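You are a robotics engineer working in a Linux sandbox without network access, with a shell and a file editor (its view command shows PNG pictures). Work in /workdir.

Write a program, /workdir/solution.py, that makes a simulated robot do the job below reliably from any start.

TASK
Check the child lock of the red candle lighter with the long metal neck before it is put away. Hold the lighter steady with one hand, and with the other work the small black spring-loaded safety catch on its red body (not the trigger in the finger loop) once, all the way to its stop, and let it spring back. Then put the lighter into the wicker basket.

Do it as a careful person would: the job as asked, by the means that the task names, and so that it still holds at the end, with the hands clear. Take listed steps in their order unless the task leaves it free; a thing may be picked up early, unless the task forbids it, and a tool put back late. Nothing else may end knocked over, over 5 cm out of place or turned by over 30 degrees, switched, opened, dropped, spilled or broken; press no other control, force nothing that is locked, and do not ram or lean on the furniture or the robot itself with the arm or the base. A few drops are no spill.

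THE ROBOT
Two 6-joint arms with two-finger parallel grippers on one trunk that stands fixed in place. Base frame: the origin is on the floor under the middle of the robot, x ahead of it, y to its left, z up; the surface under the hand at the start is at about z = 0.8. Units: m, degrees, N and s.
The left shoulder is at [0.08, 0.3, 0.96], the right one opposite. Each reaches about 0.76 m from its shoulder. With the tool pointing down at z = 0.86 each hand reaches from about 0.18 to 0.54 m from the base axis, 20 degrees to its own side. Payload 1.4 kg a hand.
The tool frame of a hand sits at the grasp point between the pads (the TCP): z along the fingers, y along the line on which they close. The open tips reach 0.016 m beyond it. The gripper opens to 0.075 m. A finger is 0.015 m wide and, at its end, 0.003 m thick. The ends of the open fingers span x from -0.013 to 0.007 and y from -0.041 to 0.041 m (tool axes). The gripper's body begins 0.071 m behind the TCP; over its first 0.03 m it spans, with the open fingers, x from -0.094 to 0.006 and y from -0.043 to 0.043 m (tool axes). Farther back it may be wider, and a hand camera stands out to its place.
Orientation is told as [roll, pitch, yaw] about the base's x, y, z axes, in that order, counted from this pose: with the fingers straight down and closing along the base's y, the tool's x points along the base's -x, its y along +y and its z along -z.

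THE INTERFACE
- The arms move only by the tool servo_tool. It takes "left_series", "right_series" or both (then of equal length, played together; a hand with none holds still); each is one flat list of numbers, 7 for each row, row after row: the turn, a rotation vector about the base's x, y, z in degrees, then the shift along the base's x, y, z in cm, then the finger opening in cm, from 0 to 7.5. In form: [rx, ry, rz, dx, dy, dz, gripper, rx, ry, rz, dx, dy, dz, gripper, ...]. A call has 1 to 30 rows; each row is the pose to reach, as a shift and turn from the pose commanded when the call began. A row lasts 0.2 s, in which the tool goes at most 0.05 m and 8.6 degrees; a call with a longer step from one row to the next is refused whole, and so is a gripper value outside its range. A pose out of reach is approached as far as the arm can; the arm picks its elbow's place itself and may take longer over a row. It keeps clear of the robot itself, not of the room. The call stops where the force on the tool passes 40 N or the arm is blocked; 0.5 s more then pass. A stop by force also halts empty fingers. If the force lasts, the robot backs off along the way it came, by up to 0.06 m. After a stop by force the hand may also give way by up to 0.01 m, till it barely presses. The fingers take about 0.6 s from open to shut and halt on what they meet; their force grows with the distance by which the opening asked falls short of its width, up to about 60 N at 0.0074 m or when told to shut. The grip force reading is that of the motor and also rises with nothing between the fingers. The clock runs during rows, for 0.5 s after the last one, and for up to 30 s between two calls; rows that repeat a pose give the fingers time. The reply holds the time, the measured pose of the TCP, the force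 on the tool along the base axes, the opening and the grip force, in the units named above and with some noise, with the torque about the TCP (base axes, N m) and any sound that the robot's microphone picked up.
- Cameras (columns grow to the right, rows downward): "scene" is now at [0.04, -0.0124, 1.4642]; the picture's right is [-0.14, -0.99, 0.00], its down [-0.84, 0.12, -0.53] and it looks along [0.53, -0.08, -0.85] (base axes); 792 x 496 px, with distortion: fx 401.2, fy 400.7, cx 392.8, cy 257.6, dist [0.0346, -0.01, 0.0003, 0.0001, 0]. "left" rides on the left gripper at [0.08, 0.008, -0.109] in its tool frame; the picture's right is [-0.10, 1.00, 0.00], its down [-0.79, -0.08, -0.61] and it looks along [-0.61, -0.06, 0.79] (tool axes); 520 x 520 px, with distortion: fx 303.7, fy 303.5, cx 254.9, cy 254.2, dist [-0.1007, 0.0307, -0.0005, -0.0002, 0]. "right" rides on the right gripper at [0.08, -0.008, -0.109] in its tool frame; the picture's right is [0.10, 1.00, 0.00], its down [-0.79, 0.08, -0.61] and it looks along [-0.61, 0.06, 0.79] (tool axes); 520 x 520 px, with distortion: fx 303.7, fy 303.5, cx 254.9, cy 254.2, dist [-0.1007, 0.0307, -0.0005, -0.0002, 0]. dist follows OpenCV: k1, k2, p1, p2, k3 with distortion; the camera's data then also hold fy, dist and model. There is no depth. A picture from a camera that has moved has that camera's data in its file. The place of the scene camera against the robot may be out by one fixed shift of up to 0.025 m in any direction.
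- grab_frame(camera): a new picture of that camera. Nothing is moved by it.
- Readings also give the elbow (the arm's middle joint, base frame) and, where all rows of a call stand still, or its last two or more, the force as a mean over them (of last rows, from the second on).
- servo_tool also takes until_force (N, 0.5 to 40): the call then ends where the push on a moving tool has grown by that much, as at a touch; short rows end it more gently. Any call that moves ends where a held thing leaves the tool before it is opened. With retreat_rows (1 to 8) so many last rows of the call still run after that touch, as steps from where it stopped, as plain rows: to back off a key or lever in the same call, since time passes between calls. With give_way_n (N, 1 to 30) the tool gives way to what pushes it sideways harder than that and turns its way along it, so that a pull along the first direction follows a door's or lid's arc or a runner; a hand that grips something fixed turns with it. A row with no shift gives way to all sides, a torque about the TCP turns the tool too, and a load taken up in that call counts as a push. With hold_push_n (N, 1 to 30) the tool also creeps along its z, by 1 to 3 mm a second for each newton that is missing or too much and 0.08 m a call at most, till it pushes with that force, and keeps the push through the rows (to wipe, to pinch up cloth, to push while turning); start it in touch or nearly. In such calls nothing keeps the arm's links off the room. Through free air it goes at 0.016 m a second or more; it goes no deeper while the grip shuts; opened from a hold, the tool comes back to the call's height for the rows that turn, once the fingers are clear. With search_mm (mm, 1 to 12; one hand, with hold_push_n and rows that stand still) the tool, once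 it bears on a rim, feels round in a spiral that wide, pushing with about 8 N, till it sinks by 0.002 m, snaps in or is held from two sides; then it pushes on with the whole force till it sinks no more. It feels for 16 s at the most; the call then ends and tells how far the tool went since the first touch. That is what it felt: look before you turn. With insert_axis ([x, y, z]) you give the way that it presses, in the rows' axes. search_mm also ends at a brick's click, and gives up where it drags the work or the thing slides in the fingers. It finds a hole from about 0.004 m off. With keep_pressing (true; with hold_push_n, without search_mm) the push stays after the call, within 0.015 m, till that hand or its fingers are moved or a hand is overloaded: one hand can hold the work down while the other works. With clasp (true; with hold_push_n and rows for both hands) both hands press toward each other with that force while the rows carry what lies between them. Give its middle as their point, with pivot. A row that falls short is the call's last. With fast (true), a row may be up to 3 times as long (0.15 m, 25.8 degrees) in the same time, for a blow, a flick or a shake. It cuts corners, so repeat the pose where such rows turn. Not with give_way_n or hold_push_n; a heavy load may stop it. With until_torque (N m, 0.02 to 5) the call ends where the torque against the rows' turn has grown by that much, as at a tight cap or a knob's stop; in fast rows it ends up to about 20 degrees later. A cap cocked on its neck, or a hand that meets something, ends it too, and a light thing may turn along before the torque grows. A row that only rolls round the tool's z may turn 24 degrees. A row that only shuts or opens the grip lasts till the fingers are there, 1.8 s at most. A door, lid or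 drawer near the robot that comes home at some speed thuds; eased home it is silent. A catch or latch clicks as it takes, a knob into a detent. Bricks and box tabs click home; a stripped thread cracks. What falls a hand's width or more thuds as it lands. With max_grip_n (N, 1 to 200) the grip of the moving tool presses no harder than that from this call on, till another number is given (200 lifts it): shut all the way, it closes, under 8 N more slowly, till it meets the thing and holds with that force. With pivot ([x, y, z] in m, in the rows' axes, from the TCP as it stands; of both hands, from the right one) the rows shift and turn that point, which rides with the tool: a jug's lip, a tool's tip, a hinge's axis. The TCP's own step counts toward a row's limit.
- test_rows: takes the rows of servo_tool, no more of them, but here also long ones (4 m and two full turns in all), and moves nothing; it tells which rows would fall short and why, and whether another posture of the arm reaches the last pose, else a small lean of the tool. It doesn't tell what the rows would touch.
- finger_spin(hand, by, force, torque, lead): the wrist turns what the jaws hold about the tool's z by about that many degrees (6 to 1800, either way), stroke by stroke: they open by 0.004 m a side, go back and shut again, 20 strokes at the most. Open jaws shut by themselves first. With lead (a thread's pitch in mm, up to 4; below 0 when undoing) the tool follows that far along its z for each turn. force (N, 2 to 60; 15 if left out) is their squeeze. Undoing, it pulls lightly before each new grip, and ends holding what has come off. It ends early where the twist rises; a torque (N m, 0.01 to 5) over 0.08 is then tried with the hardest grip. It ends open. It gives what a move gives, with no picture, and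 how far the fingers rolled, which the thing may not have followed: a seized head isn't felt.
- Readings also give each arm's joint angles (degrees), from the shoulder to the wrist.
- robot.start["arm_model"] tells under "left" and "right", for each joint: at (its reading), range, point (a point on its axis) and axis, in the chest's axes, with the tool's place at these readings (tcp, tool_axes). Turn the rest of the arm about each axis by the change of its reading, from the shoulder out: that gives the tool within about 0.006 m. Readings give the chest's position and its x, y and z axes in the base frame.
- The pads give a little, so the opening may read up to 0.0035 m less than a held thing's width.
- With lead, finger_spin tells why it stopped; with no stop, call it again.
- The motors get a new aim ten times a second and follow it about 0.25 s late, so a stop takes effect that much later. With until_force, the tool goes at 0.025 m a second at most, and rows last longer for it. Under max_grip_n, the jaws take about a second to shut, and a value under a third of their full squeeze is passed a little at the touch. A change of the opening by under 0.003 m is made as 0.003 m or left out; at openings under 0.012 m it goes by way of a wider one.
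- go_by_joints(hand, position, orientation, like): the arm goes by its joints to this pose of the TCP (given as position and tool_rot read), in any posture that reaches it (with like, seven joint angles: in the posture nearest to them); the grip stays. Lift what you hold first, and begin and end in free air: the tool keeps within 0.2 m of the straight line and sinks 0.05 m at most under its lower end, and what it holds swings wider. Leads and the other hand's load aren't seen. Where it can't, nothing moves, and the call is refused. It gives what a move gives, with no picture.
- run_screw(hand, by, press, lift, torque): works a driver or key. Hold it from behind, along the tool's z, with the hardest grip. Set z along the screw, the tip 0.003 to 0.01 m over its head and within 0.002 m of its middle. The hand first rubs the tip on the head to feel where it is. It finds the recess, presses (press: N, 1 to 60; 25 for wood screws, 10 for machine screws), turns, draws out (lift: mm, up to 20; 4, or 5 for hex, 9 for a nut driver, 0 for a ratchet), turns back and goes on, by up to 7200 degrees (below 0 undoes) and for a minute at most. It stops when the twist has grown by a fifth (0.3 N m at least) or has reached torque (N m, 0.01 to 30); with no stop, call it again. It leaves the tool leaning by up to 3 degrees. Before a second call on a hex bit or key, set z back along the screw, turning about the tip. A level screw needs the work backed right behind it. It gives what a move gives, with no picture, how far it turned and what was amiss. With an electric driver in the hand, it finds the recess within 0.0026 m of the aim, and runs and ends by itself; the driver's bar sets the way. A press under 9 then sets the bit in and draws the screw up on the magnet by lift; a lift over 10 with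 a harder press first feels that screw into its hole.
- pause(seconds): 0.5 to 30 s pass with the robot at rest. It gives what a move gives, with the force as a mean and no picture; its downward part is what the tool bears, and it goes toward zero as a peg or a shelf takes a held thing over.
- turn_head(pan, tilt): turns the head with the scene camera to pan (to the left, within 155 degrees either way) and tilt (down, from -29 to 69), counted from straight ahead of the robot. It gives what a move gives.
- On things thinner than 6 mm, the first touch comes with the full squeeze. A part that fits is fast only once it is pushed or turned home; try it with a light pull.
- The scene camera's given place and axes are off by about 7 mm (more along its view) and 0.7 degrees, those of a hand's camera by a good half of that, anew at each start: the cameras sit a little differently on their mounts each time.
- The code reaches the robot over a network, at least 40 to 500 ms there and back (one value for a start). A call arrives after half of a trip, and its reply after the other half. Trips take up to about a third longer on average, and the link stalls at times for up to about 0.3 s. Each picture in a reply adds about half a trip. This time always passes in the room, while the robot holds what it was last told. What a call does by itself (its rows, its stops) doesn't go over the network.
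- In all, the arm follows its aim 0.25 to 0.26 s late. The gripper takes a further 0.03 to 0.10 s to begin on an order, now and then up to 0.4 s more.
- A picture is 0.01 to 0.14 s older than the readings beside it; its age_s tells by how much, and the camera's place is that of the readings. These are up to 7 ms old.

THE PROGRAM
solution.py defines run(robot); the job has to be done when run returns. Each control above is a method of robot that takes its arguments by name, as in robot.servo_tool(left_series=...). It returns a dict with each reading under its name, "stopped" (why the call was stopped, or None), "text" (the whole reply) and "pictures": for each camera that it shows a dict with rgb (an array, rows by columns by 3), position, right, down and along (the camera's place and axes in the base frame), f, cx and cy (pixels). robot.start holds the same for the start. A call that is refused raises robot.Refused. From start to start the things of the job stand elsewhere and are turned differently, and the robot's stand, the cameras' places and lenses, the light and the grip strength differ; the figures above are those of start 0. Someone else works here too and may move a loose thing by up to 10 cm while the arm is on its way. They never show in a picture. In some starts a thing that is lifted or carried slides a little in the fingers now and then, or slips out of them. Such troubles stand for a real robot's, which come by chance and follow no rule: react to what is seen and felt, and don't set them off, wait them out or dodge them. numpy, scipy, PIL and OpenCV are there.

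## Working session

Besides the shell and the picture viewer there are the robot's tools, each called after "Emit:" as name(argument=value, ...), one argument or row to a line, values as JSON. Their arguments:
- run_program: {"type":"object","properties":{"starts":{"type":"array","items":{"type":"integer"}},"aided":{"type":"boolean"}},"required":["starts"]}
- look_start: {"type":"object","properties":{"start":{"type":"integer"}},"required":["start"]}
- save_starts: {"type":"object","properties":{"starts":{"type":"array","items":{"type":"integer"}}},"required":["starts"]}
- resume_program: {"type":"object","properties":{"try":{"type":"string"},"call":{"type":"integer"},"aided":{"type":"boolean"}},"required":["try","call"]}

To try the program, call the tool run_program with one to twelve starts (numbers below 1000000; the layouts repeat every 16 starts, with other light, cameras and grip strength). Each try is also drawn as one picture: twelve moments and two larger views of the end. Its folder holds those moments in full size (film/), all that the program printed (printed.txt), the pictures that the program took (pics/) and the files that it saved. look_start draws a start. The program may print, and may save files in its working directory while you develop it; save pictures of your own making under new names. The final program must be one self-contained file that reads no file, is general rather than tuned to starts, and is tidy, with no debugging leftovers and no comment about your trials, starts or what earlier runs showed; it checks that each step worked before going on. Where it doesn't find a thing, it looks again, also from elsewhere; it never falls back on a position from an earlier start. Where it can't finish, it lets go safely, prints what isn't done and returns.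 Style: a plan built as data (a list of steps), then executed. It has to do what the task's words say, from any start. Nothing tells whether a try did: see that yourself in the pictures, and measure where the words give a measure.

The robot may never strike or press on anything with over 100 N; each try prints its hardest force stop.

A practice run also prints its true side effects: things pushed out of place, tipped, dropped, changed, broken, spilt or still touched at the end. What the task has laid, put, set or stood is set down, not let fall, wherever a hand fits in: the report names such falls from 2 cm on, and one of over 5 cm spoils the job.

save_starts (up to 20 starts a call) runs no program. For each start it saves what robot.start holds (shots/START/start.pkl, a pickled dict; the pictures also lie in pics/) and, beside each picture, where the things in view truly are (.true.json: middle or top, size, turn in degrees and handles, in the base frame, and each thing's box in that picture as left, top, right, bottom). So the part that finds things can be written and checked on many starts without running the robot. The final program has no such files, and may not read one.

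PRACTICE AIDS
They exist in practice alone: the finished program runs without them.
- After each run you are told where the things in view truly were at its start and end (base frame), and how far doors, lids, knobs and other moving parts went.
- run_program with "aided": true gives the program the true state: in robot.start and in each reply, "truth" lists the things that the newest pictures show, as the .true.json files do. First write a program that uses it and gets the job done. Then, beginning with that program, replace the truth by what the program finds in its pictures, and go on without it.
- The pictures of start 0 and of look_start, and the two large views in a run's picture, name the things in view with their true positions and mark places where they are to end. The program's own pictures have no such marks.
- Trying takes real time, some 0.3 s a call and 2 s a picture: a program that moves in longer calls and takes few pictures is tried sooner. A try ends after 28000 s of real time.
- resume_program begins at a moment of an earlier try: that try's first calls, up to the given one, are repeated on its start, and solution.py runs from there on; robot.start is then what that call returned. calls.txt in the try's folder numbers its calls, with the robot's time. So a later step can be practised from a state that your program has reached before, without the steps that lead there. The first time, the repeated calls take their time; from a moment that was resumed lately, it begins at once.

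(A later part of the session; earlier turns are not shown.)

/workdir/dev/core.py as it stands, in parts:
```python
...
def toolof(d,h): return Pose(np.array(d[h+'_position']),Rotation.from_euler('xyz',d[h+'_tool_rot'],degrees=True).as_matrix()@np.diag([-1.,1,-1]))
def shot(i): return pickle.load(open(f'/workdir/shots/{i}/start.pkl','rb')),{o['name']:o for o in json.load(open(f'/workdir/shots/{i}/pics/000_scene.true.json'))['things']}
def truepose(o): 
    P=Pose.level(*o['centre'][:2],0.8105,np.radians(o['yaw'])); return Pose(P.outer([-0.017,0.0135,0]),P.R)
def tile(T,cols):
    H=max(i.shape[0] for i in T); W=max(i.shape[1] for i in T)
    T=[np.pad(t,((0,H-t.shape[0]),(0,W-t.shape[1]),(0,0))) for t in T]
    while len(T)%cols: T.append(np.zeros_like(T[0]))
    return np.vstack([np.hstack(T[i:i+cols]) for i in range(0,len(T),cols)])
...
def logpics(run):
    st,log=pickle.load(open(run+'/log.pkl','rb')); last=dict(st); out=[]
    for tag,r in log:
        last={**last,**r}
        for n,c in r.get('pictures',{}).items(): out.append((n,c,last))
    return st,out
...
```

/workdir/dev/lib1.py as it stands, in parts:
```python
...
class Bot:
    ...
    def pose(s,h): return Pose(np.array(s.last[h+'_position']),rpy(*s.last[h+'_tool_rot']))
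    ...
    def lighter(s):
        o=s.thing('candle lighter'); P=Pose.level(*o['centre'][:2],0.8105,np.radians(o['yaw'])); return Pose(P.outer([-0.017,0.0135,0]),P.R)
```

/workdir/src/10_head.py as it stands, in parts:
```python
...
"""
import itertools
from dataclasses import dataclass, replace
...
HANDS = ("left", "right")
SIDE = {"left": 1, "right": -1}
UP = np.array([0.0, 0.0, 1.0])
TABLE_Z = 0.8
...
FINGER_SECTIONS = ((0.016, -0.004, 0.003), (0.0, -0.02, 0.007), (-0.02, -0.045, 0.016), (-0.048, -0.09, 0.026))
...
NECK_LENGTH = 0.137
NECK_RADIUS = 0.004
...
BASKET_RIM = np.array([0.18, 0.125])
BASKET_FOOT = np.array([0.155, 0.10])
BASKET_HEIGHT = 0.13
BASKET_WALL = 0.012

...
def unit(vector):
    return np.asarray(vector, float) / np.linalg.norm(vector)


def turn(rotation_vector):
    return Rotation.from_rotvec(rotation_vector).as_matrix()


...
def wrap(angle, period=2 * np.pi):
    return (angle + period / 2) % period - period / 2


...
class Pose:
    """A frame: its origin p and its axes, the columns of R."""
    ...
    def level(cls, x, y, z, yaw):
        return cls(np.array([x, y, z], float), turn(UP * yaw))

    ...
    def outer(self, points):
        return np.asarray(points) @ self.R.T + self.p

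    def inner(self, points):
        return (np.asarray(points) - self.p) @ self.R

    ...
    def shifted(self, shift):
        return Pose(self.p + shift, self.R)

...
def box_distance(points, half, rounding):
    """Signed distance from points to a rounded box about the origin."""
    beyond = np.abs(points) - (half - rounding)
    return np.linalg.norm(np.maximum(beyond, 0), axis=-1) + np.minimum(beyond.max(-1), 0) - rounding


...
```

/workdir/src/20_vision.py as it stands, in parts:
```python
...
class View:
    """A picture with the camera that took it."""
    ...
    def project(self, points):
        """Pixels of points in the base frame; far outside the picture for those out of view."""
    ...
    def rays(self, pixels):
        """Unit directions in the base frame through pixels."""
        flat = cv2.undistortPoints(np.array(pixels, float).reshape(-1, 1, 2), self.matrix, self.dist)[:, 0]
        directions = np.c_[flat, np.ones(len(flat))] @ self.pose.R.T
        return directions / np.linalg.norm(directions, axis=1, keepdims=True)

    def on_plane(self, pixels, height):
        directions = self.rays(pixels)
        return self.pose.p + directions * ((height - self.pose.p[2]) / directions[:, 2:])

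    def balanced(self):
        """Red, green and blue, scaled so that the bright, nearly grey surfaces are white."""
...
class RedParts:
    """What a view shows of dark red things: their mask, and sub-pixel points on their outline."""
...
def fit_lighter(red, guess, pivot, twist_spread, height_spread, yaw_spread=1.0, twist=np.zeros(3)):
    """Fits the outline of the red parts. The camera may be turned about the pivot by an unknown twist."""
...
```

```bash
cd /workdir && cat > dev/l1.py <<'EOF'
exec(open('/workdir/dev/core.py').read())
for i in range(16):
    st,T=shot(i)
    b=T['wicker basket']; l=T['candle lighter']
    print(i,'B',np.round(b['centre'][:2],3),b.get('yaw'),np.round(b['size'],3),'L',np.round(l['centre'][:2],3),l['yaw'])
    print('     ',' | '.join('%s %.2f,%.2f h%.2f'%(n[:9],o['centre'][0],o['centre'][1],o['centre'][2]+o['size'][2]/2-0.8) for n,o in T.items() if 'centre' in o and 'size' in o and 'lighter' not in n and 'basket' not in n and 0.8<o['centre'][2]<1.0 and abs(o['centre'][1])<0.6 and o['centre'][0]<0.75))
print(T['wicker basket'])
EOF
python dev/l1.py; cat dev/mont.py
```

```text
0 B [0.67 0.03] 90.0 [0.36 0.25 0.13] L [0.341 0.056] 101.0
      candle sn 0.45,-0.40 h0.05 | drinking  0.60,-0.50 h0.11 | stylus 0.64,0.42 h0.01 | makeup br 0.69,0.52 h0.03
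1 B [ 0.67 -0.02] 90.0 [0.36 0.25 0.13] L [ 0.382 -0.088] -115.0
      candle sn 0.45,-0.45 h0.05 | stylus 0.64,0.37 h0.01 | drinking  0.60,-0.55 h0.11 | clay mask 0.63,0.55 h0.05
2 B [ 0.57 -0.02] 90.0 [0.36 0.25 0.13] L [ 0.363 -0.017] 104.0
      candle sn 0.35,-0.45 h0.05 | stylus 0.54,0.37 h0.01 | drinking  0.50,-0.55 h0.11 | lid 0.69,-0.32 h0.19 | makeup br 0.59,0.47 h0.03 | clay mask 0.53,0.55 h0.05 | screw-top 0.69,-0.32 h0.18
3 B [ 0.57 -0.07] 90.0 [0.36 0.25 0.13] L [ 0.313 -0.056] 94.0
      stylus 0.54,0.32 h0.01 | candle sn 0.35,-0.50 h0.05 | lid 0.53,0.50 h0.05 | clay mask 0.53,0.50 h0.05 | makeup br 0.59,0.41 h0.03 | screw-top 0.69,-0.37 h0.18
4 B [ 0.594 -0.089] -88.0 [0.36 0.25 0.13] L [ 0.329 -0.053] -153.0
      stylus 0.59,0.32 h0.01 | candle sn 0.40,-0.50 h0.05 | lid 0.58,0.50 h0.05 | clay mask 0.58,0.50 h0.05 | makeup br 0.64,0.41 h0.03 | screw-top 0.74,-0.37 h0.18
5 B [ 0.59  -0.006] 92.0 [0.36 0.25 0.13] L [ 0.409 -0.017] 91.0
      candle sn 0.40,-0.45 h0.05 | stylus 0.59,0.37 h0.01 | drinking  0.55,-0.55 h0.11 | lid 0.74,-0.32 h0.19 | clay mask 0.58,0.55 h0.05 | screw-top 0.74,-0.32 h0.18
6 B [ 0.617 -0.044] 93.0 [0.36 0.25 0.13] L [ 0.358 -0.074] 76.0
      candle sn 0.45,-0.45 h0.05 | stylus 0.64,0.37 h0.01 | drinking  0.60,-0.55 h0.11 | clay mask 0.63,0.55 h0.05
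7 B [ 0.62 -0.02] 90.0 [0.36 0.25 0.13] L [0.311 0.109] -68.0
      candle sn 0.40,-0.45 h0.05 | stylus 0.59,0.37 h0.01 | drinking  0.55,-0.55 h0.11 | lid 0.74,-0.32 h0.19 | clay mask 0.58,0.55 h0.05 | makeup br 0.64,0.47 h0.03 | screw-top 0.74,-0.32 h0.18
8 B [0.6   0.001] 86.0 [0.36 0.25 0.13] L [0.352 0.121] 49.0
      candle sn 0.40,-0.45 h0.05 | stylus 0.59,0.37 h0.01 | drinking  0.55,-0.55 h0.11 | lid 0.74,-0.32 h0.19 | clay mask 0.58,0.55 h0.05 | screw-top 0.74,-0.32 h0.18
9 B [ 0.575 -0.038] -88.0 [0.36 0.25 0.13] L [0.329 0.087] -98.0
      candle sn 0.40,-0.45 h0.05 | stylus 0.59,0.37 h0.01 | drinking  0.55,-0.55 h0.11 | lid 0.74,-0.32 h0.19 | clay mask 0.58,0.55 h0.05 | makeup br 0.64,0.47 h0.03 | screw-top 0.74,-0.32 h0.18
10 B [ 0.62 -0.07] 90.0 [0.36 0.25 0.13] L [ 0.376 -0.036] 104.0
      candle sn 0.40,-0.50 h0.05 | stylus 0.59,0.32 h0.01 | lid 0.74,-0.37 h0.19 | clay mask 0.58,0.50 h0.05 | makeup br 0.64,0.41 h0.03 | screw-top 0.74,-0.37 h0.18
11 B [ 0.611 -0.064] -90.0 [0.36 0.25 0.13] L [0.279 0.004] -90.0
      stylus 0.59,0.32 h0.01 | candle sn 0.40,-0.50 h0.05 | lid 0.74,-0.37 h0.19 | clay mask 0.58,0.50 h0.05 | makeup br 0.64,0.41 h0.03 | screw-top 0.74,-0.37 h0.18
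12 B [ 0.649 -0.136] 92.0 [0.36 0.25 0.13] L [0.384 0.028] -77.0
      stylus 0.59,0.32 h0.01 | candle sn 0.40,-0.50 h0.05 | lid 0.74,-0.37 h0.19 | clay mask 0.58,0.50 h0.05 | makeup br 0.64,0.41 h0.03 | screw-top 0.74,-0.37 h0.18
13 B [ 0.62 -0.02] 90.0 [0.36 0.25 0.13] L [ 0.327 -0.027] -109.0
      candle sn 0.40,-0.45 h0.05 | stylus 0.59,0.37 h0.01 | drinking  0.55,-0.55 h0.11 | lid 0.74,-0.32 h0.19 | clay mask 0.58,0.55 h0.05 | makeup br 0.64,0.47 h0.03 | screw-top 0.74,-0.32 h0.18
14 B [0.56  0.013] -180.0 [0.36 0.25 0.13] L [ 0.294 -0.037] 101.0
      candle sn 0.35,-0.40 h0.05 | stylus 0.54,0.42 h0.01 | drinking  0.50,-0.50 h0.11 | screw-top 0.69,-0.27 h0.18 | makeup br 0.59,0.52 h0.03
15 B [ 0.54  -0.014] -96.0 [0.36 0.25 0.13] L [ 0.245 -0.051] 69.0
      candle sn 0.35,-0.45 h0.05 | stylus 0.54,0.37 h0.01 | drinking  0.50,-0.55 h0.11 | lid 0.69,-0.32 h0.19 | makeup br 0.59,0.47 h0.03 | clay mask 0.53,0.55 h0.05 | screw-top 0.69,-0.32 h0.18
{'name': 'wicker basket', 'centre': [0.54, -0.014, 0.865], 'size': [0.36, 0.25, 0.13], 'yaw': -96.0, 'tilt': 0, 'foot_top_z': [0.8, 0.93], 'box': [310, 123, 518, 274]}
import sys,cv2,numpy as np
out=sys.argv[1]; cols=int(sys.argv[2]); fs=sys.argv[3:]
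ims=[cv2.imread(f) for f in fs]
H=max(i.shape[0] for i in ims); W=max(i.shape[1] for i in ims)
T=[]
for f,i in zip(fs,ims):
    t=np.zeros((H,W,3),np.uint8); t[:i.shape[0],:i.shape[1]]=i
    cv2.putText(t,f.split('/')[-1][:-4],(4,14),0,0.5,(0,255,255),1); T.append(t)
while len(T)%cols: T.append(np.zeros((H,W,3),np.uint8))
cv2.imwrite(out,np.vstack([np.hstack(T[i:i+cols]) for i in range(0,len(T),cols)]))
```

```bash
cd /workdir && cat > dev/b0.py <<'EOF'
exec(open('/workdir/dev/core.py').read())
T=[]
for i in (0,5,12,14,7,15):
    st,Tr=shot(i); im=st['pictures']['scene']['rgb'][:,:,::-1]
    T.append(im[20:380,180:680].copy())
cv2.imwrite('/workdir/dev/a.png',tile(T,3))
EOF
python dev/b0.py
```

```text
(no output)
```

View /workdir/dev/a.png

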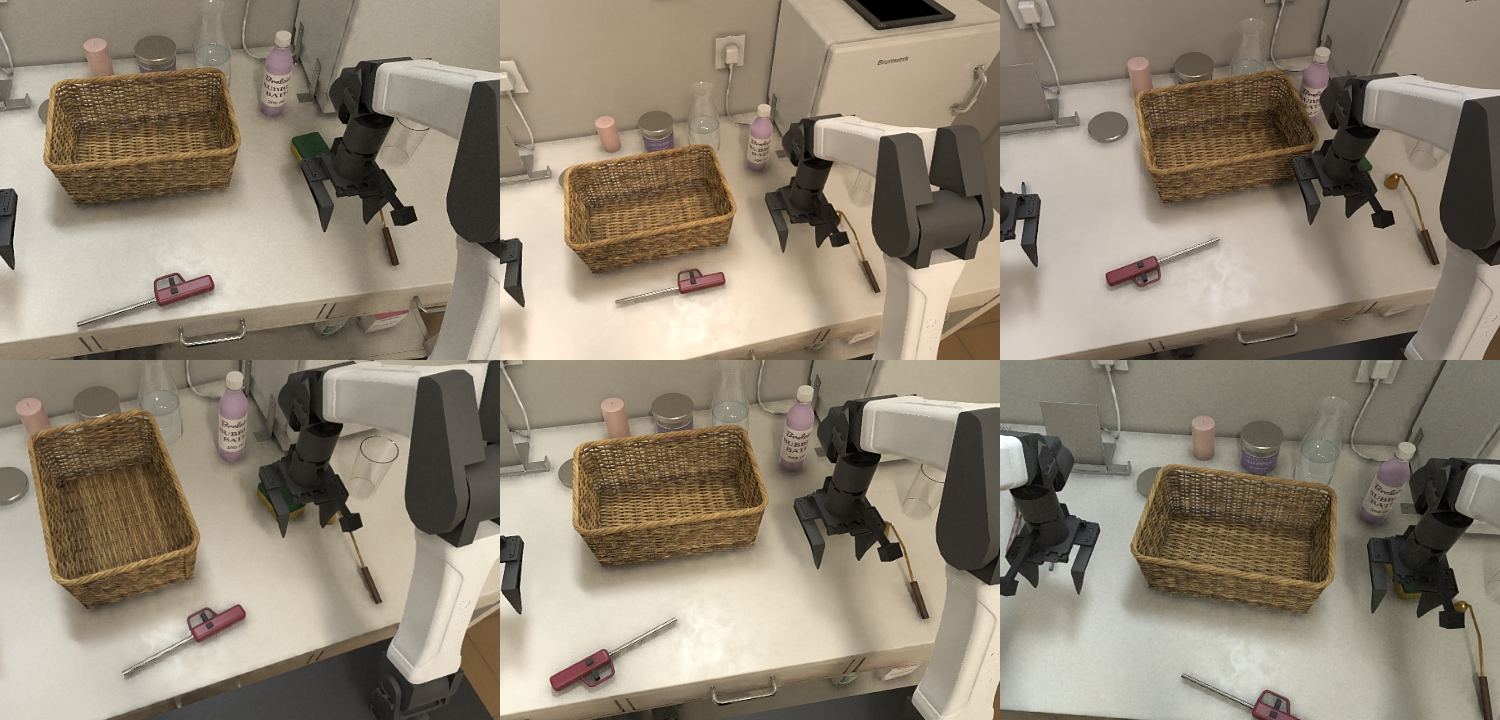

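```bash
cd /workdir && cat > src/30_arm.py <<'EOF'


# ---------------------------------------------------------------- the arms and the room they need

SHOULDER = np.array([0.06, 0.3, 0.96])
SHOULDER_OFFSET, UPPER_ARM, FOREARM, WRIST_LINK = 0.02, 0.264, 0.2522, 0.074
ELBOW_OFFSET = np.radians(13.76)
WRIST_IN_TOOL = np.array([-0.044, 0.0, -0.1663])
JOINT_RANGES = np.radians([[-148, 173], [-88, 118], [20, 175], [-88, 88], [2, 178], [-118, 118]])


def arm_plane(swing):
    """The outward direction and the normal of the upright plane in which an arm bends."""
    return np.array([np.cos(swing), np.sin(swing), 0]), np.array([-np.sin(swing), np.cos(swing), 0])


def joint_angles(hand, tool):
    """The six joint angles for a tool pose; None where it is out of reach."""
    side = SIDE[hand]
    wrist = tool.outer(WRIST_IN_TOOL) - SHOULDER * [1, side, 1]
    swing = np.arctan2(wrist[1], wrist[0])
    outward, normal = arm_plane(swing)
    fingers = tool.R[:, 2]
    pitch = np.arctan2(fingers @ outward, fingers[2]) % (2 * np.pi)
    out, up = wrist @ outward - SHOULDER_OFFSET - WRIST_LINK * np.sin(pitch), wrist[2] - WRIST_LINK * np.cos(pitch)
    cosine = (out ** 2 + up ** 2 - UPPER_ARM ** 2 - FOREARM ** 2) / (2 * UPPER_ARM * FOREARM)
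    if abs(cosine) > 1:
        return None
    bend = np.arccos(cosine)
    lift = np.arctan2(out, up) - np.arctan2(FOREARM * np.sin(bend), UPPER_ARM + FOREARM * np.cos(bend))
    elbow = bend + ELBOW_OFFSET
    unrolled = np.cos(pitch) * outward - np.sin(pitch) * UP
    roll = np.arctan2(-tool.R[:, 1] @ unrolled, tool.R[:, 0] @ unrolled)
    return np.array([-side * swing, lift, elbow, pitch - lift - elbow,
                     np.pi / 2 + side * np.arcsin(np.clip(fingers @ normal, -1, 1)), -side * roll])


def arm_posture(hand, angles):
    """The tool pose, the places of shoulder, elbow, forearm's end and wrist, and the wrist's hinge axis."""
    side = SIDE[hand]
    outward, normal = arm_plane(-side * angles[0])
    pitch = angles[1:4].sum()
    links = [np.sin(angle) * outward + np.cos(angle) * UP
             for angle in (angles[1], angles[1] + angles[2] - ELBOW_OFFSET, pitch)]
    joints = np.cumsum([SHOULDER * [1, side, 1] + SHOULDER_OFFSET * outward,
                        UPPER_ARM * links[0], FOREARM * links[1], WRIST_LINK * links[2]], axis=0)
    aside, roll = side * (angles[4] - np.pi / 2), -side * angles[5]
    hinge = np.cos(pitch) * outward - np.sin(pitch) * UP
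    fingers = np.cos(aside) * links[2] + np.sin(aside) * normal
    across = np.cos(aside) * normal - np.sin(aside) * links[2]
    axes = np.column_stack([np.cos(roll) * hinge + np.sin(roll) * across,
                            np.cos(roll) * across - np.sin(roll) * hinge, fingers])
    return Pose(joints[3] - axes @ WRIST_IN_TOOL, axes), joints, hinge


def joint_margin(angles):
    return -1.0 if angles is None else np.min([angles - JOINT_RANGES[:, 0], JOINT_RANGES[:, 1] - angles])


def chain(start, end, radius, count):
    """Spheres, as rows of x, y, z and radius, along a line."""
    return np.c_[np.linspace(start, end, count), np.full(count, radius)]


@functools.lru_cache
def gripper_spheres(hand, gap):
    """Spheres in the tool frame that cover the fingers, their rail, the motor and the camera."""
    parts = [chain([-0.044, 0, -0.105], WRIST_IN_TOOL, 0.03, 4),
             chain([0.0, 0, -0.1], [0.08, 0.008 * SIDE[hand], -0.112], 0.012, 5),
             chain([0.08, 0.008 * SIDE[hand], -0.112], [0.086, 0.008 * SIDE[hand], -0.122], 0.018, 2)]
    for side in (-1, 1):
        for z, back, thickness in FINGER_SECTIONS:
            y = side * min(gap / 2 + thickness / 2, 0.04)
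            parts.append(chain([0.006 - thickness / 2, y, z - thickness / 2],
                               [back + thickness / 2, y, z - thickness / 2], thickness / 2, 4))
        parts += [chain([-0.005, side * 0.031, z], [-0.082, side * 0.031, z], 0.014, 5) for z in (-0.063, -0.089)]
    return np.vstack(parts)


def arm_spheres(hand, angles, gap):
    """Spheres in the base frame that cover an arm with its gripper."""
    tool, joints, hinge = arm_posture(hand, angles)
    gripper = gripper_spheres(hand, round(gap, 3))
    return np.vstack([np.c_[tool.outer(gripper[:, :3]), gripper[:, 3]],
                      chain(joints[0], joints[1], 0.05, 6), chain(joints[1], joints[2], 0.047, 8),
                      chain(joints[3] - 0.01 * hinge, joints[3] + 0.045 * hinge, 0.034, 3)])


LIGHTER_SPHERES = np.vstack([chain([-0.092, 0, 0], [-0.011, 0, 0], 0.0135, 6),
                             chain([-0.047, -0.034, 0], [-0.01, -0.034, 0], 0.004, 3),
                             chain([0.0, 0, 0], [NECK_LENGTH, 0, 0], NECK_RADIUS, 9)])


def lighter_spheres(lighter):
    return np.c_[lighter.outer(LIGHTER_SPHERES[:, :3]), LIGHTER_SPHERES[:, 3]]


def basket_outside(points):
    """How far points in the basket's frame lie outside its wall, at their own height."""
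    share = np.clip(points[..., 2:] / BASKET_HEIGHT, 0, 1)
    return box_distance(points[..., :2], BASKET_FOOT + share * (BASKET_RIM - BASKET_FOOT), BASKET_ROUNDING)


def basket_clearance(basket, spheres):
    points = basket.inner(spheres[:, :3])
    aside = np.abs(basket_outside(points) + BASKET_WALL / 2)
    above = np.maximum(points[:, 2] - (BASKET_HEIGHT - BASKET_WALL / 2), 0)
    return np.min(np.hypot(aside, above) - BASKET_WALL / 2 - spheres[:, 3])


def mutual_clearance(some, others):
    return np.min(cdist(some[:, :3], others[:, :3]) - some[:, 3:] - others[:, 3])
EOF
sed -i 's/^import itertools/import functools\nimport itertools/; s/^BASKET_WALL = 0.012/BASKET_ROUNDING = 0.03\nBASKET_WALL = 0.012/' src/10_head.py
cat > dev/a1.py <<'EOF'
exec(open('/workdir/dev/core.py').read())
st,log=pickle.load(open('/workdir/runs/006_start0/log.pkl','rb'))
for tag,r in log[::6]:
    if 'left_position' in r:
        for h in HANDS:
            T=toolof(r,h); q=joint_angles(h,T); T2,J,hg=arm_posture(h,q)
            print(h,np.degrees(q).round(1),np.array(r[h+'_joint angles'])[[0,1,3,4,5,6]],np.abs(T2.p-T.p).max().round(5),np.abs(T2.R-T.R).max().round(5),J[1],r[h+'_elbow'],hg)
# overlay spheres
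st,P=logpics('/workdir/runs/006_start0')
ims=[]
sc=[(n,c,l) for n,c,l in P if n=='scene']
for n,c,l in [('scene',st['pictures']['scene'],st),sc[-1]]:
    v=View(c); im=cv2.resize(c['rgb'][:,:,::-1],None,fx=1.2,fy=1.2)
    for h in HANDS:
        S=arm_spheres(h,joint_angles(h,toolof(l,h)),l[h+'_finger_gap'])
        uv=v.project(S[:,:3]); d=v.pose.inner(S[:,:3])[:,2]
        for p,r,z in zip(uv,S[:,3],d): cv2.circle(im,tuple(np.round(p*1.2).astype(int)),int(r/z*400*1.2),(0,255,0),1)
    ims.append(im[:,:900])
cv2.imwrite('/workdir/dev/a.png',tile(ims,2))
EOF
python dev/a1.py
```

```text
left [ 31.7   2.8 122.6  33.7  68.9 -43. ] [ 31.7   2.7 122.7  33.7  69.  -42.9] 0.0 0.0 [0.0879 0.2828 1.2237] [0.0879, 0.2831, 1.2242] [-0.7952  0.4907 -0.3561]
right [-0.3 26.8 93.3 59.6 90.5 -0.2] [-0.3 26.8 93.2 59.7 90.5 -0.2] 0.0 0.0 [ 0.1989 -0.3008  1.1957] [0.199, -0.3011, 1.1959] [-1.      0.0058 -0.0053]
left [ 22.7   3.  137.2  22.4  65.4 -53.1] [ 22.7   3.  137.2  22.5  65.4 -53.1] 0.0 0.0 [0.0912 0.2869 1.2236] [0.091, 0.287, 1.224] [-0.8803  0.3686 -0.2986]
right [-0.3 26.8 93.3 59.6 90.5 -0.2] [-0.3 26.8 93.2 59.7 90.5 -0.2] 0.0 0.0 [ 0.1989 -0.3008  1.1957] [0.199, -0.3011, 1.1959] [-1.      0.0056 -0.0053]
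left [ 22.7   6.4 139.8  17.1  64.7 -53.4] [ 22.7   6.4 139.7  17.1  64.7 -53.3] 0.0 0.0 [0.1055 0.281  1.2224] [0.1061, 0.281, 1.2221] [-0.8836  0.3697 -0.2875]
right [42.5 51.7 59.5 72.7 98.8 33.9] [42.5 51.7 59.5 72.7 98.8 33.9] 0.0 0.0 [ 0.2273 -0.1464  1.1237] [0.227, -0.146, 1.124] [-0.7351 -0.6746  0.0674]
left [ 22.7   6.4 139.7  17.2  64.6 -53.4] [ 22.7   6.4 139.7  17.2  64.6 -53.3] 0.0 0.0 [0.1057 0.2809 1.2223] [0.1061, 0.281, 1.2221] [-0.884   0.3699 -0.286 ]
right [43.3 51.6 62.9 68.4 99.1 35. ] [43.3 51.6 62.9 68.4 99.1 35.1] 0.0 0.0 [ 0.2253 -0.1444  1.1238] [0.2251, -0.1441, 1.1241] [-0.7271 -0.6847  0.0507]
left [ 22.7   6.4 139.8  17.2  64.6 -53.4] [ 22.8   6.4 139.7  17.2  64.6 -53.3] 0.0 0.0 [0.1056 0.2809 1.2224] [0.1061, 0.281, 1.2221] [-0.8837  0.3703 -0.2862]
right [43.4 51.7 62.4 68.6 99.4 35.2] [43.4 51.7 62.4 68.6 99.3 35.2] 0.0 0.0 [ 0.2249 -0.1438  1.1237] [0.2251, -0.1441, 1.1241] [-0.7252 -0.6869  0.0465]
left [ 22.7   6.4 139.8  17.2  64.6 -53.4] [ 22.8   6.4 139.8  17.2  64.6 -53.3] 0.0 0.0 [0.1056 0.2809 1.2224] [0.1061, 0.281, 1.2221] [-0.8837  0.3703 -0.2862]
right [43.7 52.1 61.4 68.6 99.3 35.3] [43.7 52.2 61.1 68.7 99.3 35.3] 0.0 0.0 [ 0.2252 -0.1424  1.1222] [0.2251, -0.1421, 1.1219] [-0.723  -0.6899  0.0356]
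```

View /workdir/dev/a.png

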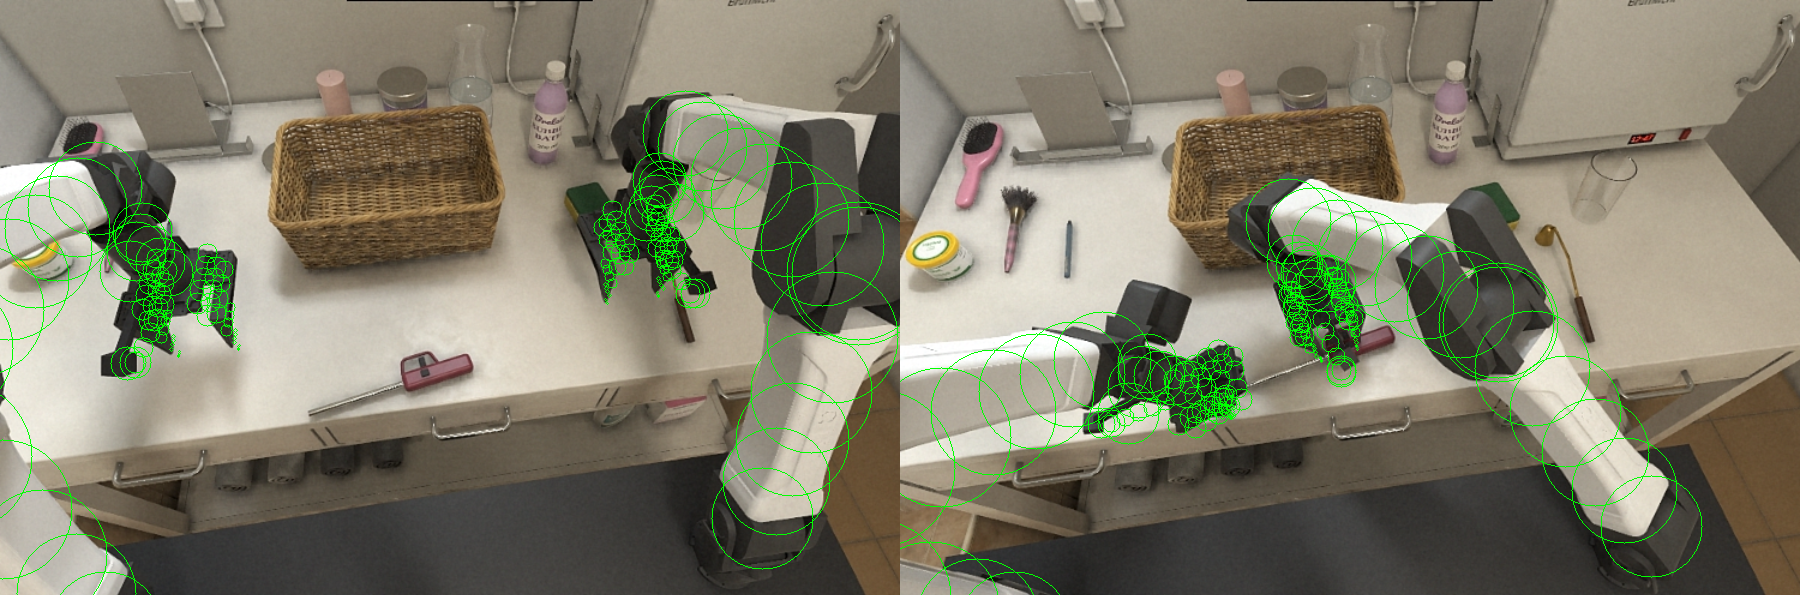

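```bash
cd /workdir && python - <<'EOF'
s=open('src/30_arm.py').read()
s=s.replace("chain(joints[3] - 0.01 * hinge, joints[3] + 0.045 * hinge, 0.034, 3)","chain(joints[3], joints[3] - 0.055 * hinge, 0.036, 3)")
open('src/30_arm.py','w').write(s)
EOF
cat > dev/p1.py <<'EOF'
exec(open('/workdir/dev/core.py').read())
from scipy.optimize import differential_evolution
from multiprocessing import Pool
def grasp(x,cam,pitch,roll=0):
    # cam=+1: camera toward the neck tip
    R=turn([roll,0,0])@turn([0,pitch,0])@np.diag([cam,-cam,-1.])
    return Pose(np.array([x,0,-0.008])-R@[0.002,0,0.016],R)
def score(v,B,h,gx,cam,flip,det=False):
    u,w,psi,phi,pitch=v
    L=B@Pose(np.array([u,w,0.022]),turn(UP*(psi+flip))@turn([phi,0,0]))
    T=L@grasp(gx,cam,pitch); q=joint_angles(h,T)
    if q is None: return 1+np.linalg.norm(T.p-[0.1,0.3*SIDE[h],0.96])
    q2=joint_angles(h,T.shifted([0.01,0,0]))
    m=joint_margin(q); S=arm_spheres(h,q,0.04 if gx<0 else 0.02)
    c=basket_clearance(B,S); cl=basket_clearance(B,lighter_spheres(L))
    if (basket_outside(B.inner(lighter_spheres(L)[:,:3]))>0).any(): cl=-0.05
    if det: return np.degrees(q).round(0),round(c*1000),round(cl*1000),T.p
    return -min(c,cl+0.008,m*0.15+0.01)
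def job(a):
    bx,by,byaw,gx=a; B=Pose.level(bx,by,0.8,np.radians(byaw)); out=[]
    for h in HANDS:
      for cam in (1,-1):
        for flip in (0,np.pi):
            r=differential_evolution(score,[(-0.12,0.12),(-0.07,0.07),(-0.7,0.7),(-0.7,0.7),(-0.45,0.45)],args=(B,h,gx,cam,flip),maxiter=25,popsize=10,seed=0,polish=False,tol=0)
            out.append((r.fun,h,cam,round(flip),r.x))
    out.sort(key=lambda o:o[0]); s=f'{a}'
    for f,h,cam,flip,x in out[:3]:
        s+=f'\n    {-f*1000:.0f} {h} cam{cam} flip{flip} uv{np.round(x[:2]*1000)} ang{np.degrees(x[2:]).round(0)} {score(x,B,h,gx,cam,flip and np.pi,True)}'
    return s
if __name__=='__main__':
    with Pool() as P:
        for s in P.map(job,[(bx,by,ya,gx) for bx,by,ya in ((0.67,-0.02,90),(0.62,-0.02,90),(0.57,-0.02,90),(0.56,0.013,0)) for gx in (0.012,-0.075)]): print(s)
EOF
nproc; time python dev/p1.py
```

```text
2
(0.67, -0.02, 90, 0.012)
    22 right cam1 flip0 uv[-17. -39.] ang[  3. -40. -14.] (array([ 18.,  80.,  26.,  32.,  86., 101.]), 22, 23, array([ 0.7042, -0.0308,  0.8274]))
    19 right cam-1 flip3 uv[  5. -25.] ang[-5. 32. 20.] (array([ 18.,  80.,  24.,  40.,  83., 109.]), 20, 11, array([ 0.6905, -0.0343,  0.8274]))
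    12 left cam-1 flip0 uv[-14.  -5.] ang[ -1. -33.  25.] (array([ 20.,  82.,  21.,  38.,  76., 107.]), 12, 21, array([ 0.6725, -0.0137,  0.8267]))
(0.67, -0.02, 90, -0.075)
    13 right cam1 flip0 uv[3. 5.] ang[ 17. -33.  26.] (array([ 23.,  78.,  21.,  50., 119.,  96.]), 14, 9, array([ 0.6807, -0.0854,  0.8281]))
    5 left cam1 flip3 uv[-11.   7.] ang[-12.  37.  16.] (array([ 25.,  75.,  28.,  44., 114., 102.]), 5, -2, array([0.6731, 0.0404, 0.8284]))
    1 right cam-1 flip3 uv[ -9. -20.] ang[-13.  40.  26.] (array([ 25.,  84.,  21.,  28.,  91., 118.]), 1, 1, array([0.7012, 0.0361, 0.8263]))
(0.62, -0.02, 90, 0.012)
    35 right cam-1 flip3 uv[ 17. -27.] ang[13. 30.  8.] (array([20., 71., 36., 42., 85., 96.]), 37, 27, array([ 0.6473, -0.0198,  0.8285]))
    34 right cam1 flip0 uv[-17. -26.] ang[ 12. -28.  -0.] (array([22., 71., 33., 49., 95., 99.]), 36, 26, array([ 0.64  , -0.0283,  0.8291]))
    34 left cam-1 flip0 uv[-17. -34.] ang[-10. -35.   6.] (array([ 25.,  74.,  33.,  38.,  92., 102.]), 35, 26, array([ 0.6522, -0.021 ,  0.8283]))
(0.62, -0.02, 90, -0.075)
    29 right cam-1 flip3 uv[ 16. -27.] ang[ 4. 32. 17.] (array([ 28.,  77.,  28.,  38.,  86., 110.]), 29, 22, array([0.6396, 0.0637, 0.8276]))
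    24 right cam-1 flip0 uv[-15.  -4.] ang[ 33. -25.  19.] (array([ 27.,  74.,  32.,  48., 106., -96.]), 24, 17, array([ 0.6594, -0.0931,  0.8279]))
    19 right cam1 flip0 uv[-5. 11.] ang[  6. -24.  25.] (array([ 26.,  68.,  37.,  61., 122., 111.]), 19, 11, array([ 0.6134, -0.0945,  0.8287]))
(0.57, -0.02, 90, 0.012)
    39 right cam1 flip3 uv[ 16. -13.] ang[-21.  16.  20.] (array([ 31.,  67.,  38.,  50.,  89., -41.]), 40, 31, array([ 0.5759, -0.0177,  0.8294]))
    39 right cam-1 flip3 uv[16. -4.] ang[21. 16.  3.] (array([23., 69., 34., 61., 87., 92.]), 39, 31, array([ 0.5769, -0.0191,  0.8296]))
    39 left cam-1 flip0 uv[-16.  -2.] ang[-20. -18.   9.] (array([26., 72., 31., 58., 82., 95.]), 39, 31, array([ 0.5751, -0.02  ,  0.8291]))
(0.57, -0.02, 90, -0.075)
    37 right cam-1 flip3 uv[ 16. -12.] ang[18. 18. 23.] (array([27., 73., 33., 53., 70., 99.]), 37, 29, array([0.5593, 0.0594, 0.8277]))
    34 left cam-1 flip0 uv[-17. -27.] ang[-12. -26.  25.] (array([ 30.,  74.,  36.,  39.,  74., 107.]), 36, 26, array([ 0.5802, -0.1014,  0.8271]))
    31 right cam-1 flip0 uv[-16. -23.] ang[  9. -27.  22.] (array([ 32.,  76.,  29.,  60., 121., -66.]), 34, 23, array([ 0.6009, -0.1023,  0.8274]))
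(0.56, 0.013, 0, 0.012)
    34 left cam1 flip3 uv[ 17. -16.] ang[-13.  19.  21.] (array([26., 69., 33., 52., 77., 19.]), 34, 27, array([0.562 , 0.0029, 0.8292]))
    32 right cam1 flip3 uv[19. 20.] ang[ 13. -26.  23.] (array([27., 69., 38., 44., 73., 23.]), 32, 25, array([0.5641, 0.0263, 0.8287]))
    31 right cam-1 flip3 uv[17. -8.] ang[-32. -23.  12.] (array([  37.,   54.,   69.,   32.,   93., -110.]), 32, 23, array([0.5611, 0.0118, 0.8287]))
(0.56, 0.013, 0, -0.075)
    27 left cam-1 flip0 uv[ 5. -3.] ang[ 31. -23.  15.] (array([25., 73., 30., 66., 65., 56.]), 27, 20, array([ 0.5047, -0.0234,  0.8284]))
    24 right cam-1 flip3 uv[-2. -4.] ang[-34. -16.  25.] (array([  34.,   64.,   52.,   40.,  107., -112.]), 25, 16, array([ 0.6128, -0.0288,  0.8275]))
    23 left cam-1 flip3 uv[-5.  5.] ang[35. 17. 26.] (array([  32.,   58.,   64.,   33.,  107., -113.]), 24, 15, array([0.6084, 0.0578, 0.8273]))
real	0m9.841s
user	0m19.156s
sys	0m0.049s
```

```bash
cd /workdir && cat > src/22_basket.py <<'EOF'


def wicker_mask(view):
    """The pixels of the largest tan, woven patch in a view."""
    red, green, blue = view.balanced()
    tan = cv2.GaussianBlur((red - blue) / np.maximum(red + blue, 0.05), (0, 0), 1.0) > 0.2
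    tan &= cv2.GaussianBlur(green - blue - 0.25 * (red - blue), (0, 0), 1.0) > 0
    labels, count = ndimage.label(ndimage.binary_opening(ndimage.binary_closing(tan, iterations=2), iterations=3))
    if not count:
        return np.zeros(tan.shape, bool)
    weave = np.abs(red - cv2.GaussianBlur(red, (0, 0), 3.0)) > 0.03
    return ndimage.binary_fill_holes(labels == 1 + np.argmax(ndimage.sum(weave, labels, range(1, count + 1))))
EOF
cat > dev/b1.py <<'EOF'
exec(open('/workdir/dev/core.py').read())
T=[]
for i in range(16):
    st,Tr=shot(i); v=View(st['pictures']['scene']); im=st['pictures']['scene']['rgb'][:,:,::-1].copy()
    m=wicker_mask(v); im[m^ndimage.binary_erosion(m)]=(0,255,0)
    b=Tr['wicker basket']['box']; cx,cy=(b[0]+b[2])//2,(b[1]+b[3])//2
    T.append(im[max(cy-115,0):cy+115,cx-150:cx+150])
cv2.imwrite('/workdir/dev/a.png',tile(T,4))
EOF
python dev/b1.py
```

```text
(no output)
```

View /workdir/dev/a.png

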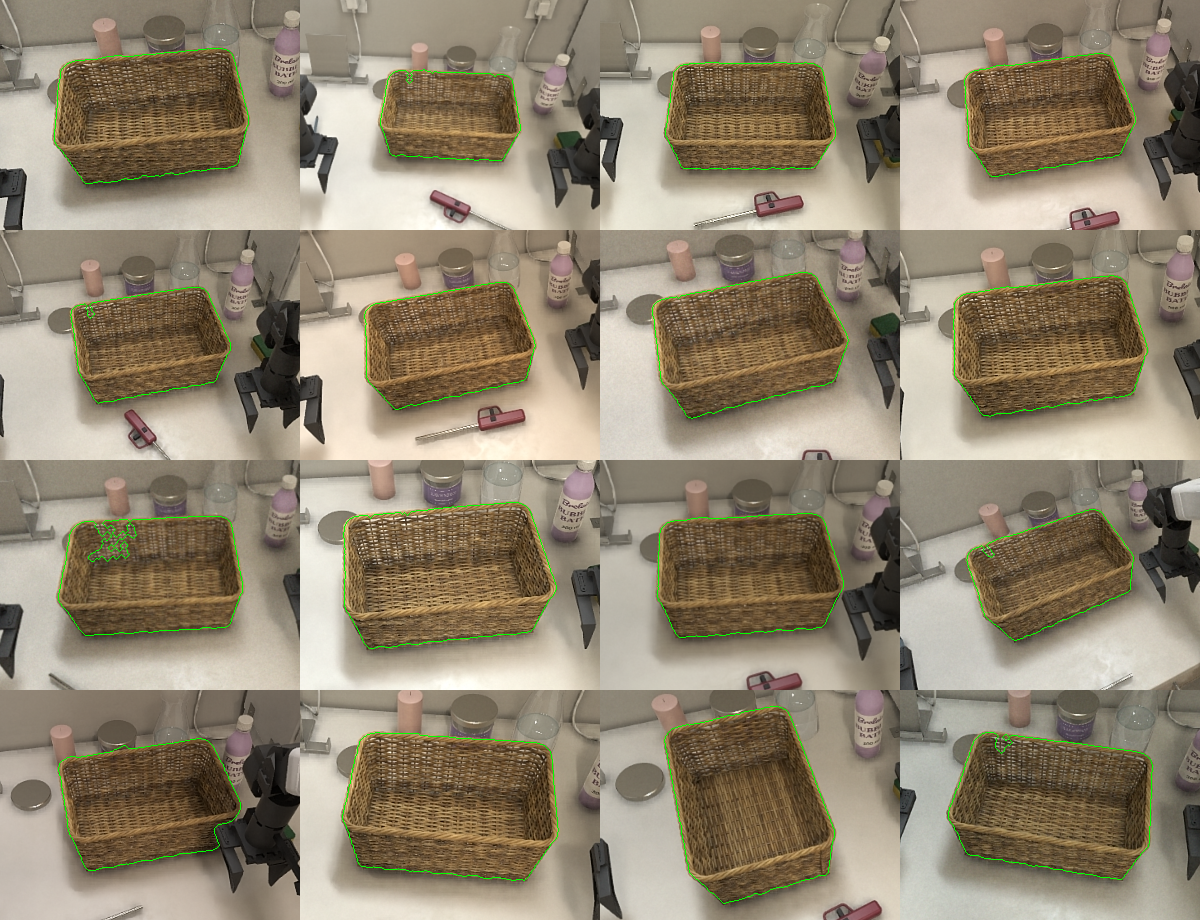

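```bash
cd /workdir && cat >> src/22_basket.py <<'EOF'


def hull_outline(mask, hidden):
    """Pixels of a mask's outline that lie on its convex hull, clear of the picture's border and of `hidden`."""
    contours, _ = cv2.findContours(mask.astype(np.uint8), cv2.RETR_EXTERNAL, cv2.CHAIN_APPROX_NONE)
    if not contours:
        return np.zeros((0, 2))
    pixels = np.vstack(contours)[:, 0]
    hull = cv2.convexHull(pixels)
    free = ndimage.binary_erosion(~hidden, iterations=4)
    return np.array([pixel for pixel in pixels[::4].astype(float) if free[int(pixel[1]), int(pixel[0])]
                     and cv2.pointPolygonTest(hull, tuple(pixel), True) < 4]).reshape(-1, 2)


def basket_misses(basket, origin, directions):
    """By how much rays pass outside the basket's silhouette, or inside it."""
    origin, directions = basket.inner(origin), directions @ basket.R
    heights = np.linspace(0.004, BASKET_HEIGHT - BASKET_WALL / 2, 12)
    depths = (heights - origin[2]) / np.minimum(directions[:, 2:], -1e-3)
    return basket_outside(origin + depths[..., None] * directions[:, None]).min(1) * np.abs(directions[:, 2])


def fit_basket(view, pixels, guess, spreads):
    """Fits the silhouette to outline pixels, from a guess whose x, y, z and yaw are off by about `spreads`."""
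    directions = view.rays(pixels)

    def unpack(values):
        return Pose(guess.p + values[:3], turn(UP * values[3]) @ guess.R)

    def residuals(values, tolerance):
        miss = basket_misses(unpack(values), view.pose.p, directions) / tolerance
        return np.r_[0.5 * miss / np.sqrt(1 + miss ** 2 / 2), values / spreads]

    values = np.zeros(4)
    for tolerance in (0.03, 0.008, 0.003):
        values = least_squares(residuals, values, args=(tolerance,), x_scale=[1e-3] * 3 + [1e-2], max_nfev=15).x
    return unpack(values), np.mean(np.abs(basket_misses(unpack(values), view.pose.p, directions)) < 0.005)


def find_basket(view, hidden):
    """The pose of the middle of the basket's foot in a view that shows most of it, or None."""
    mask = wicker_mask(view)
    pixels = hull_outline(mask, hidden)
    if len(pixels) < 50:
        return None
    x, y = view.on_plane([np.argwhere(mask).mean(0)[::-1]], TABLE_Z + BASKET_HEIGHT / 2)[0, :2]
    fits = [fit_basket(view, pixels, Pose.level(x, y, TABLE_Z, yaw), [0.1, 0.1, 0.015, 1.0])
            for yaw in np.radians([0, 45, 90, 135])]
    basket, quality = max(fits, key=lambda fit: fit[1])
    return basket if quality > 0.7 else None
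EOF
cat > dev/b2.py <<'EOF'
exec(open('/workdir/dev/core.py').read())
D=[]
for i in range(16):
    st,Tr=shot(i); v=View(st['pictures']['scene']); hid=np.zeros(v.rgb.shape[:2],bool)
    t=time.time(); px=hull_outline(wicker_mask(v),hid); b=Tr['wicker basket']; G=Pose.level(*b['centre'][:2],0.8,np.radians(b['yaw']))
    B,q=fit_basket(v,px,G,[0.1,0.1,0.015,1]); D.append((v,px,B,G))
    F=find_basket(v,hid); t=time.time()-t
    red=RedParts(v); L=truepose(Tr['candle lighter']); S=fit_lighter(red,L,v.pose.p,1e-3,1e-3)
    dB=B.p-G.p; ray=unit(L.p-v.pose.p); Lc=S.pose.p+ray*(dB[2]/ray[2])
    print(i,len(px),'q%.2f'%q,(dB*1000).round(1),np.degrees(B.yaw-G.yaw).round(1),'find',None if F is None else ((F.p-B.p)*1000).round(1),'lighter',((Lc-L.p)*1000).round(1),'diff',((dB-(Lc-L.p))*1000).round(1)[:2],'%.1fs'%t)
if len(sys.argv)>1:
    def res(x):
        global BASKET_RIM,BASKET_FOOT,BASKET_ROUNDING
        BASKET_RIM=x[:2]; BASKET_FOOT=x[2:4]; BASKET_ROUNDING=x[4]; out=[]
        for k,(v,px,B,G) in enumerate(D):
            y=x[5+4*k:9+4*k]; P=Pose(G.p+y[:3],turn(UP*y[3])@G.R)
            out+=[basket_misses(P,v.pose.p,v.rays(px))/0.003,y[:3]/0.01]
        return np.concatenate(out)
    r=least_squares(res,np.r_[BASKET_RIM,BASKET_FOOT,BASKET_ROUNDING,np.concatenate([np.r_[B.p-G.p,wrap(B.yaw-G.yaw)] for v,px,B,G in D])],loss='soft_l1',x_scale=1e-3,max_nfev=20)
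    print(r.x[:5],r.x[5:].reshape(-1,4).mean(0),np.std(r.fun)*3)
EOF
python dev/b2.py 1
```

```text
0 137 q0.95 [0.4 5.7 8.2] 0.3 find [ 0.  0. -0.] lighter [2.5 7.8 8.4] diff [-2.2 -2.1] 0.2s
1 98 q0.92 [ 7.7  0.3 -7.8] 0.3 find [ 0. -0. -0.] lighter [ 5.2 -1.7 -7.8] diff [2.5 2. ] 0.2s
2 119 q0.96 [  4.1 -11.   10.5] 0.8 find [ 0. -0. -0.] lighter [  7.1 -11.3  10.5] diff [-3.1  0.3] 0.2s
3 118 q0.95 [ 8.2 -8.9 11. ] 0.4 find [ 0. -0. -0.] lighter [10.3 -6.5 11.1] diff [-2.  -2.4] 0.2s
4 109 q0.94 [ 14.8  -9.5 -13.1] 0.3 find [ 0. -0. -0.] lighter [ 14.1  -6.6 -13.2] diff [ 0.7 -2.9] 0.2s
5 117 q0.94 [ 12.9   0.6 -13.6] -0.1 find [ 0.  0. -0.] lighter [ 15.    3.6 -13.8] diff [-2.2 -3. ] 0.2s
6 131 q0.93 [ -2.8 -21.1   6.9] 0.3 find [ 0. -0. -0.] lighter [ -1.3 -17.4   7.1] diff [-1.5 -3.8] 0.2s
7 136 q0.94 [14.  -9.4  6.5] 0.9 find [ 0.1 -0.  -0. ] lighter [15.1 -9.5  6.5] diff [-1.1  0.1] 0.2s
8 126 q0.95 [-13.2  -1.4   3.7] 0.1 find [-0.  0.  0.] lighter [-10.1   1.5   3.6] diff [-3.  -2.9] 0.2s
9 147 q0.95 [  5.2 -21.   -2. ] 0.7 find [ 0. -0. -0.] lighter [  5.  -20.1  -2.2] diff [ 0.2 -0.9] 0.2s
10 131 q0.95 [ 5.7 11.2  1.4] 0.6 find [-0. -0.  0.] lighter [ 8.  11.6  1.2] diff [-2.4 -0.4] 0.2s
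11 105 q0.93 [  3.8 -12.3  -8.9] 1.1 find [0. 0. 0.] lighter [  1.4 -15.4  -9. ] diff [2.4 3.1] 0.2s
12 118 q0.92 [-13.3  -8.7   2. ] 0.7 find [ 0. -0. -0.] lighter [-11.1 -12.    1.8] diff [-2.1  3.3] 0.2s
13 152 q0.95 [-1.  -4.8 15.4] 0.2 find [ 0. -0. -0.] lighter [-0.1 -2.4 15.7] diff [-0.9 -2.3] 0.2s
14 140 q0.94 [ -4.1 -19.6 -13.9] 0.1 find [-0. -0.  0.] lighter [ -3.5 -15.9 -14.4] diff [-0.5 -3.7] 0.3s
15 140 q0.94 [ -1.4  11.7 -11.5] -0.4 find [-0.  0.  0.] lighter [  0.6  13.7 -12. ] diff [-2. -2.] 0.2s
[0.1759 0.1207 0.1643 0.1046 0.0266] [ 0.0037 -0.0057  0.0031  0.0054] 1.2689391158354133
```

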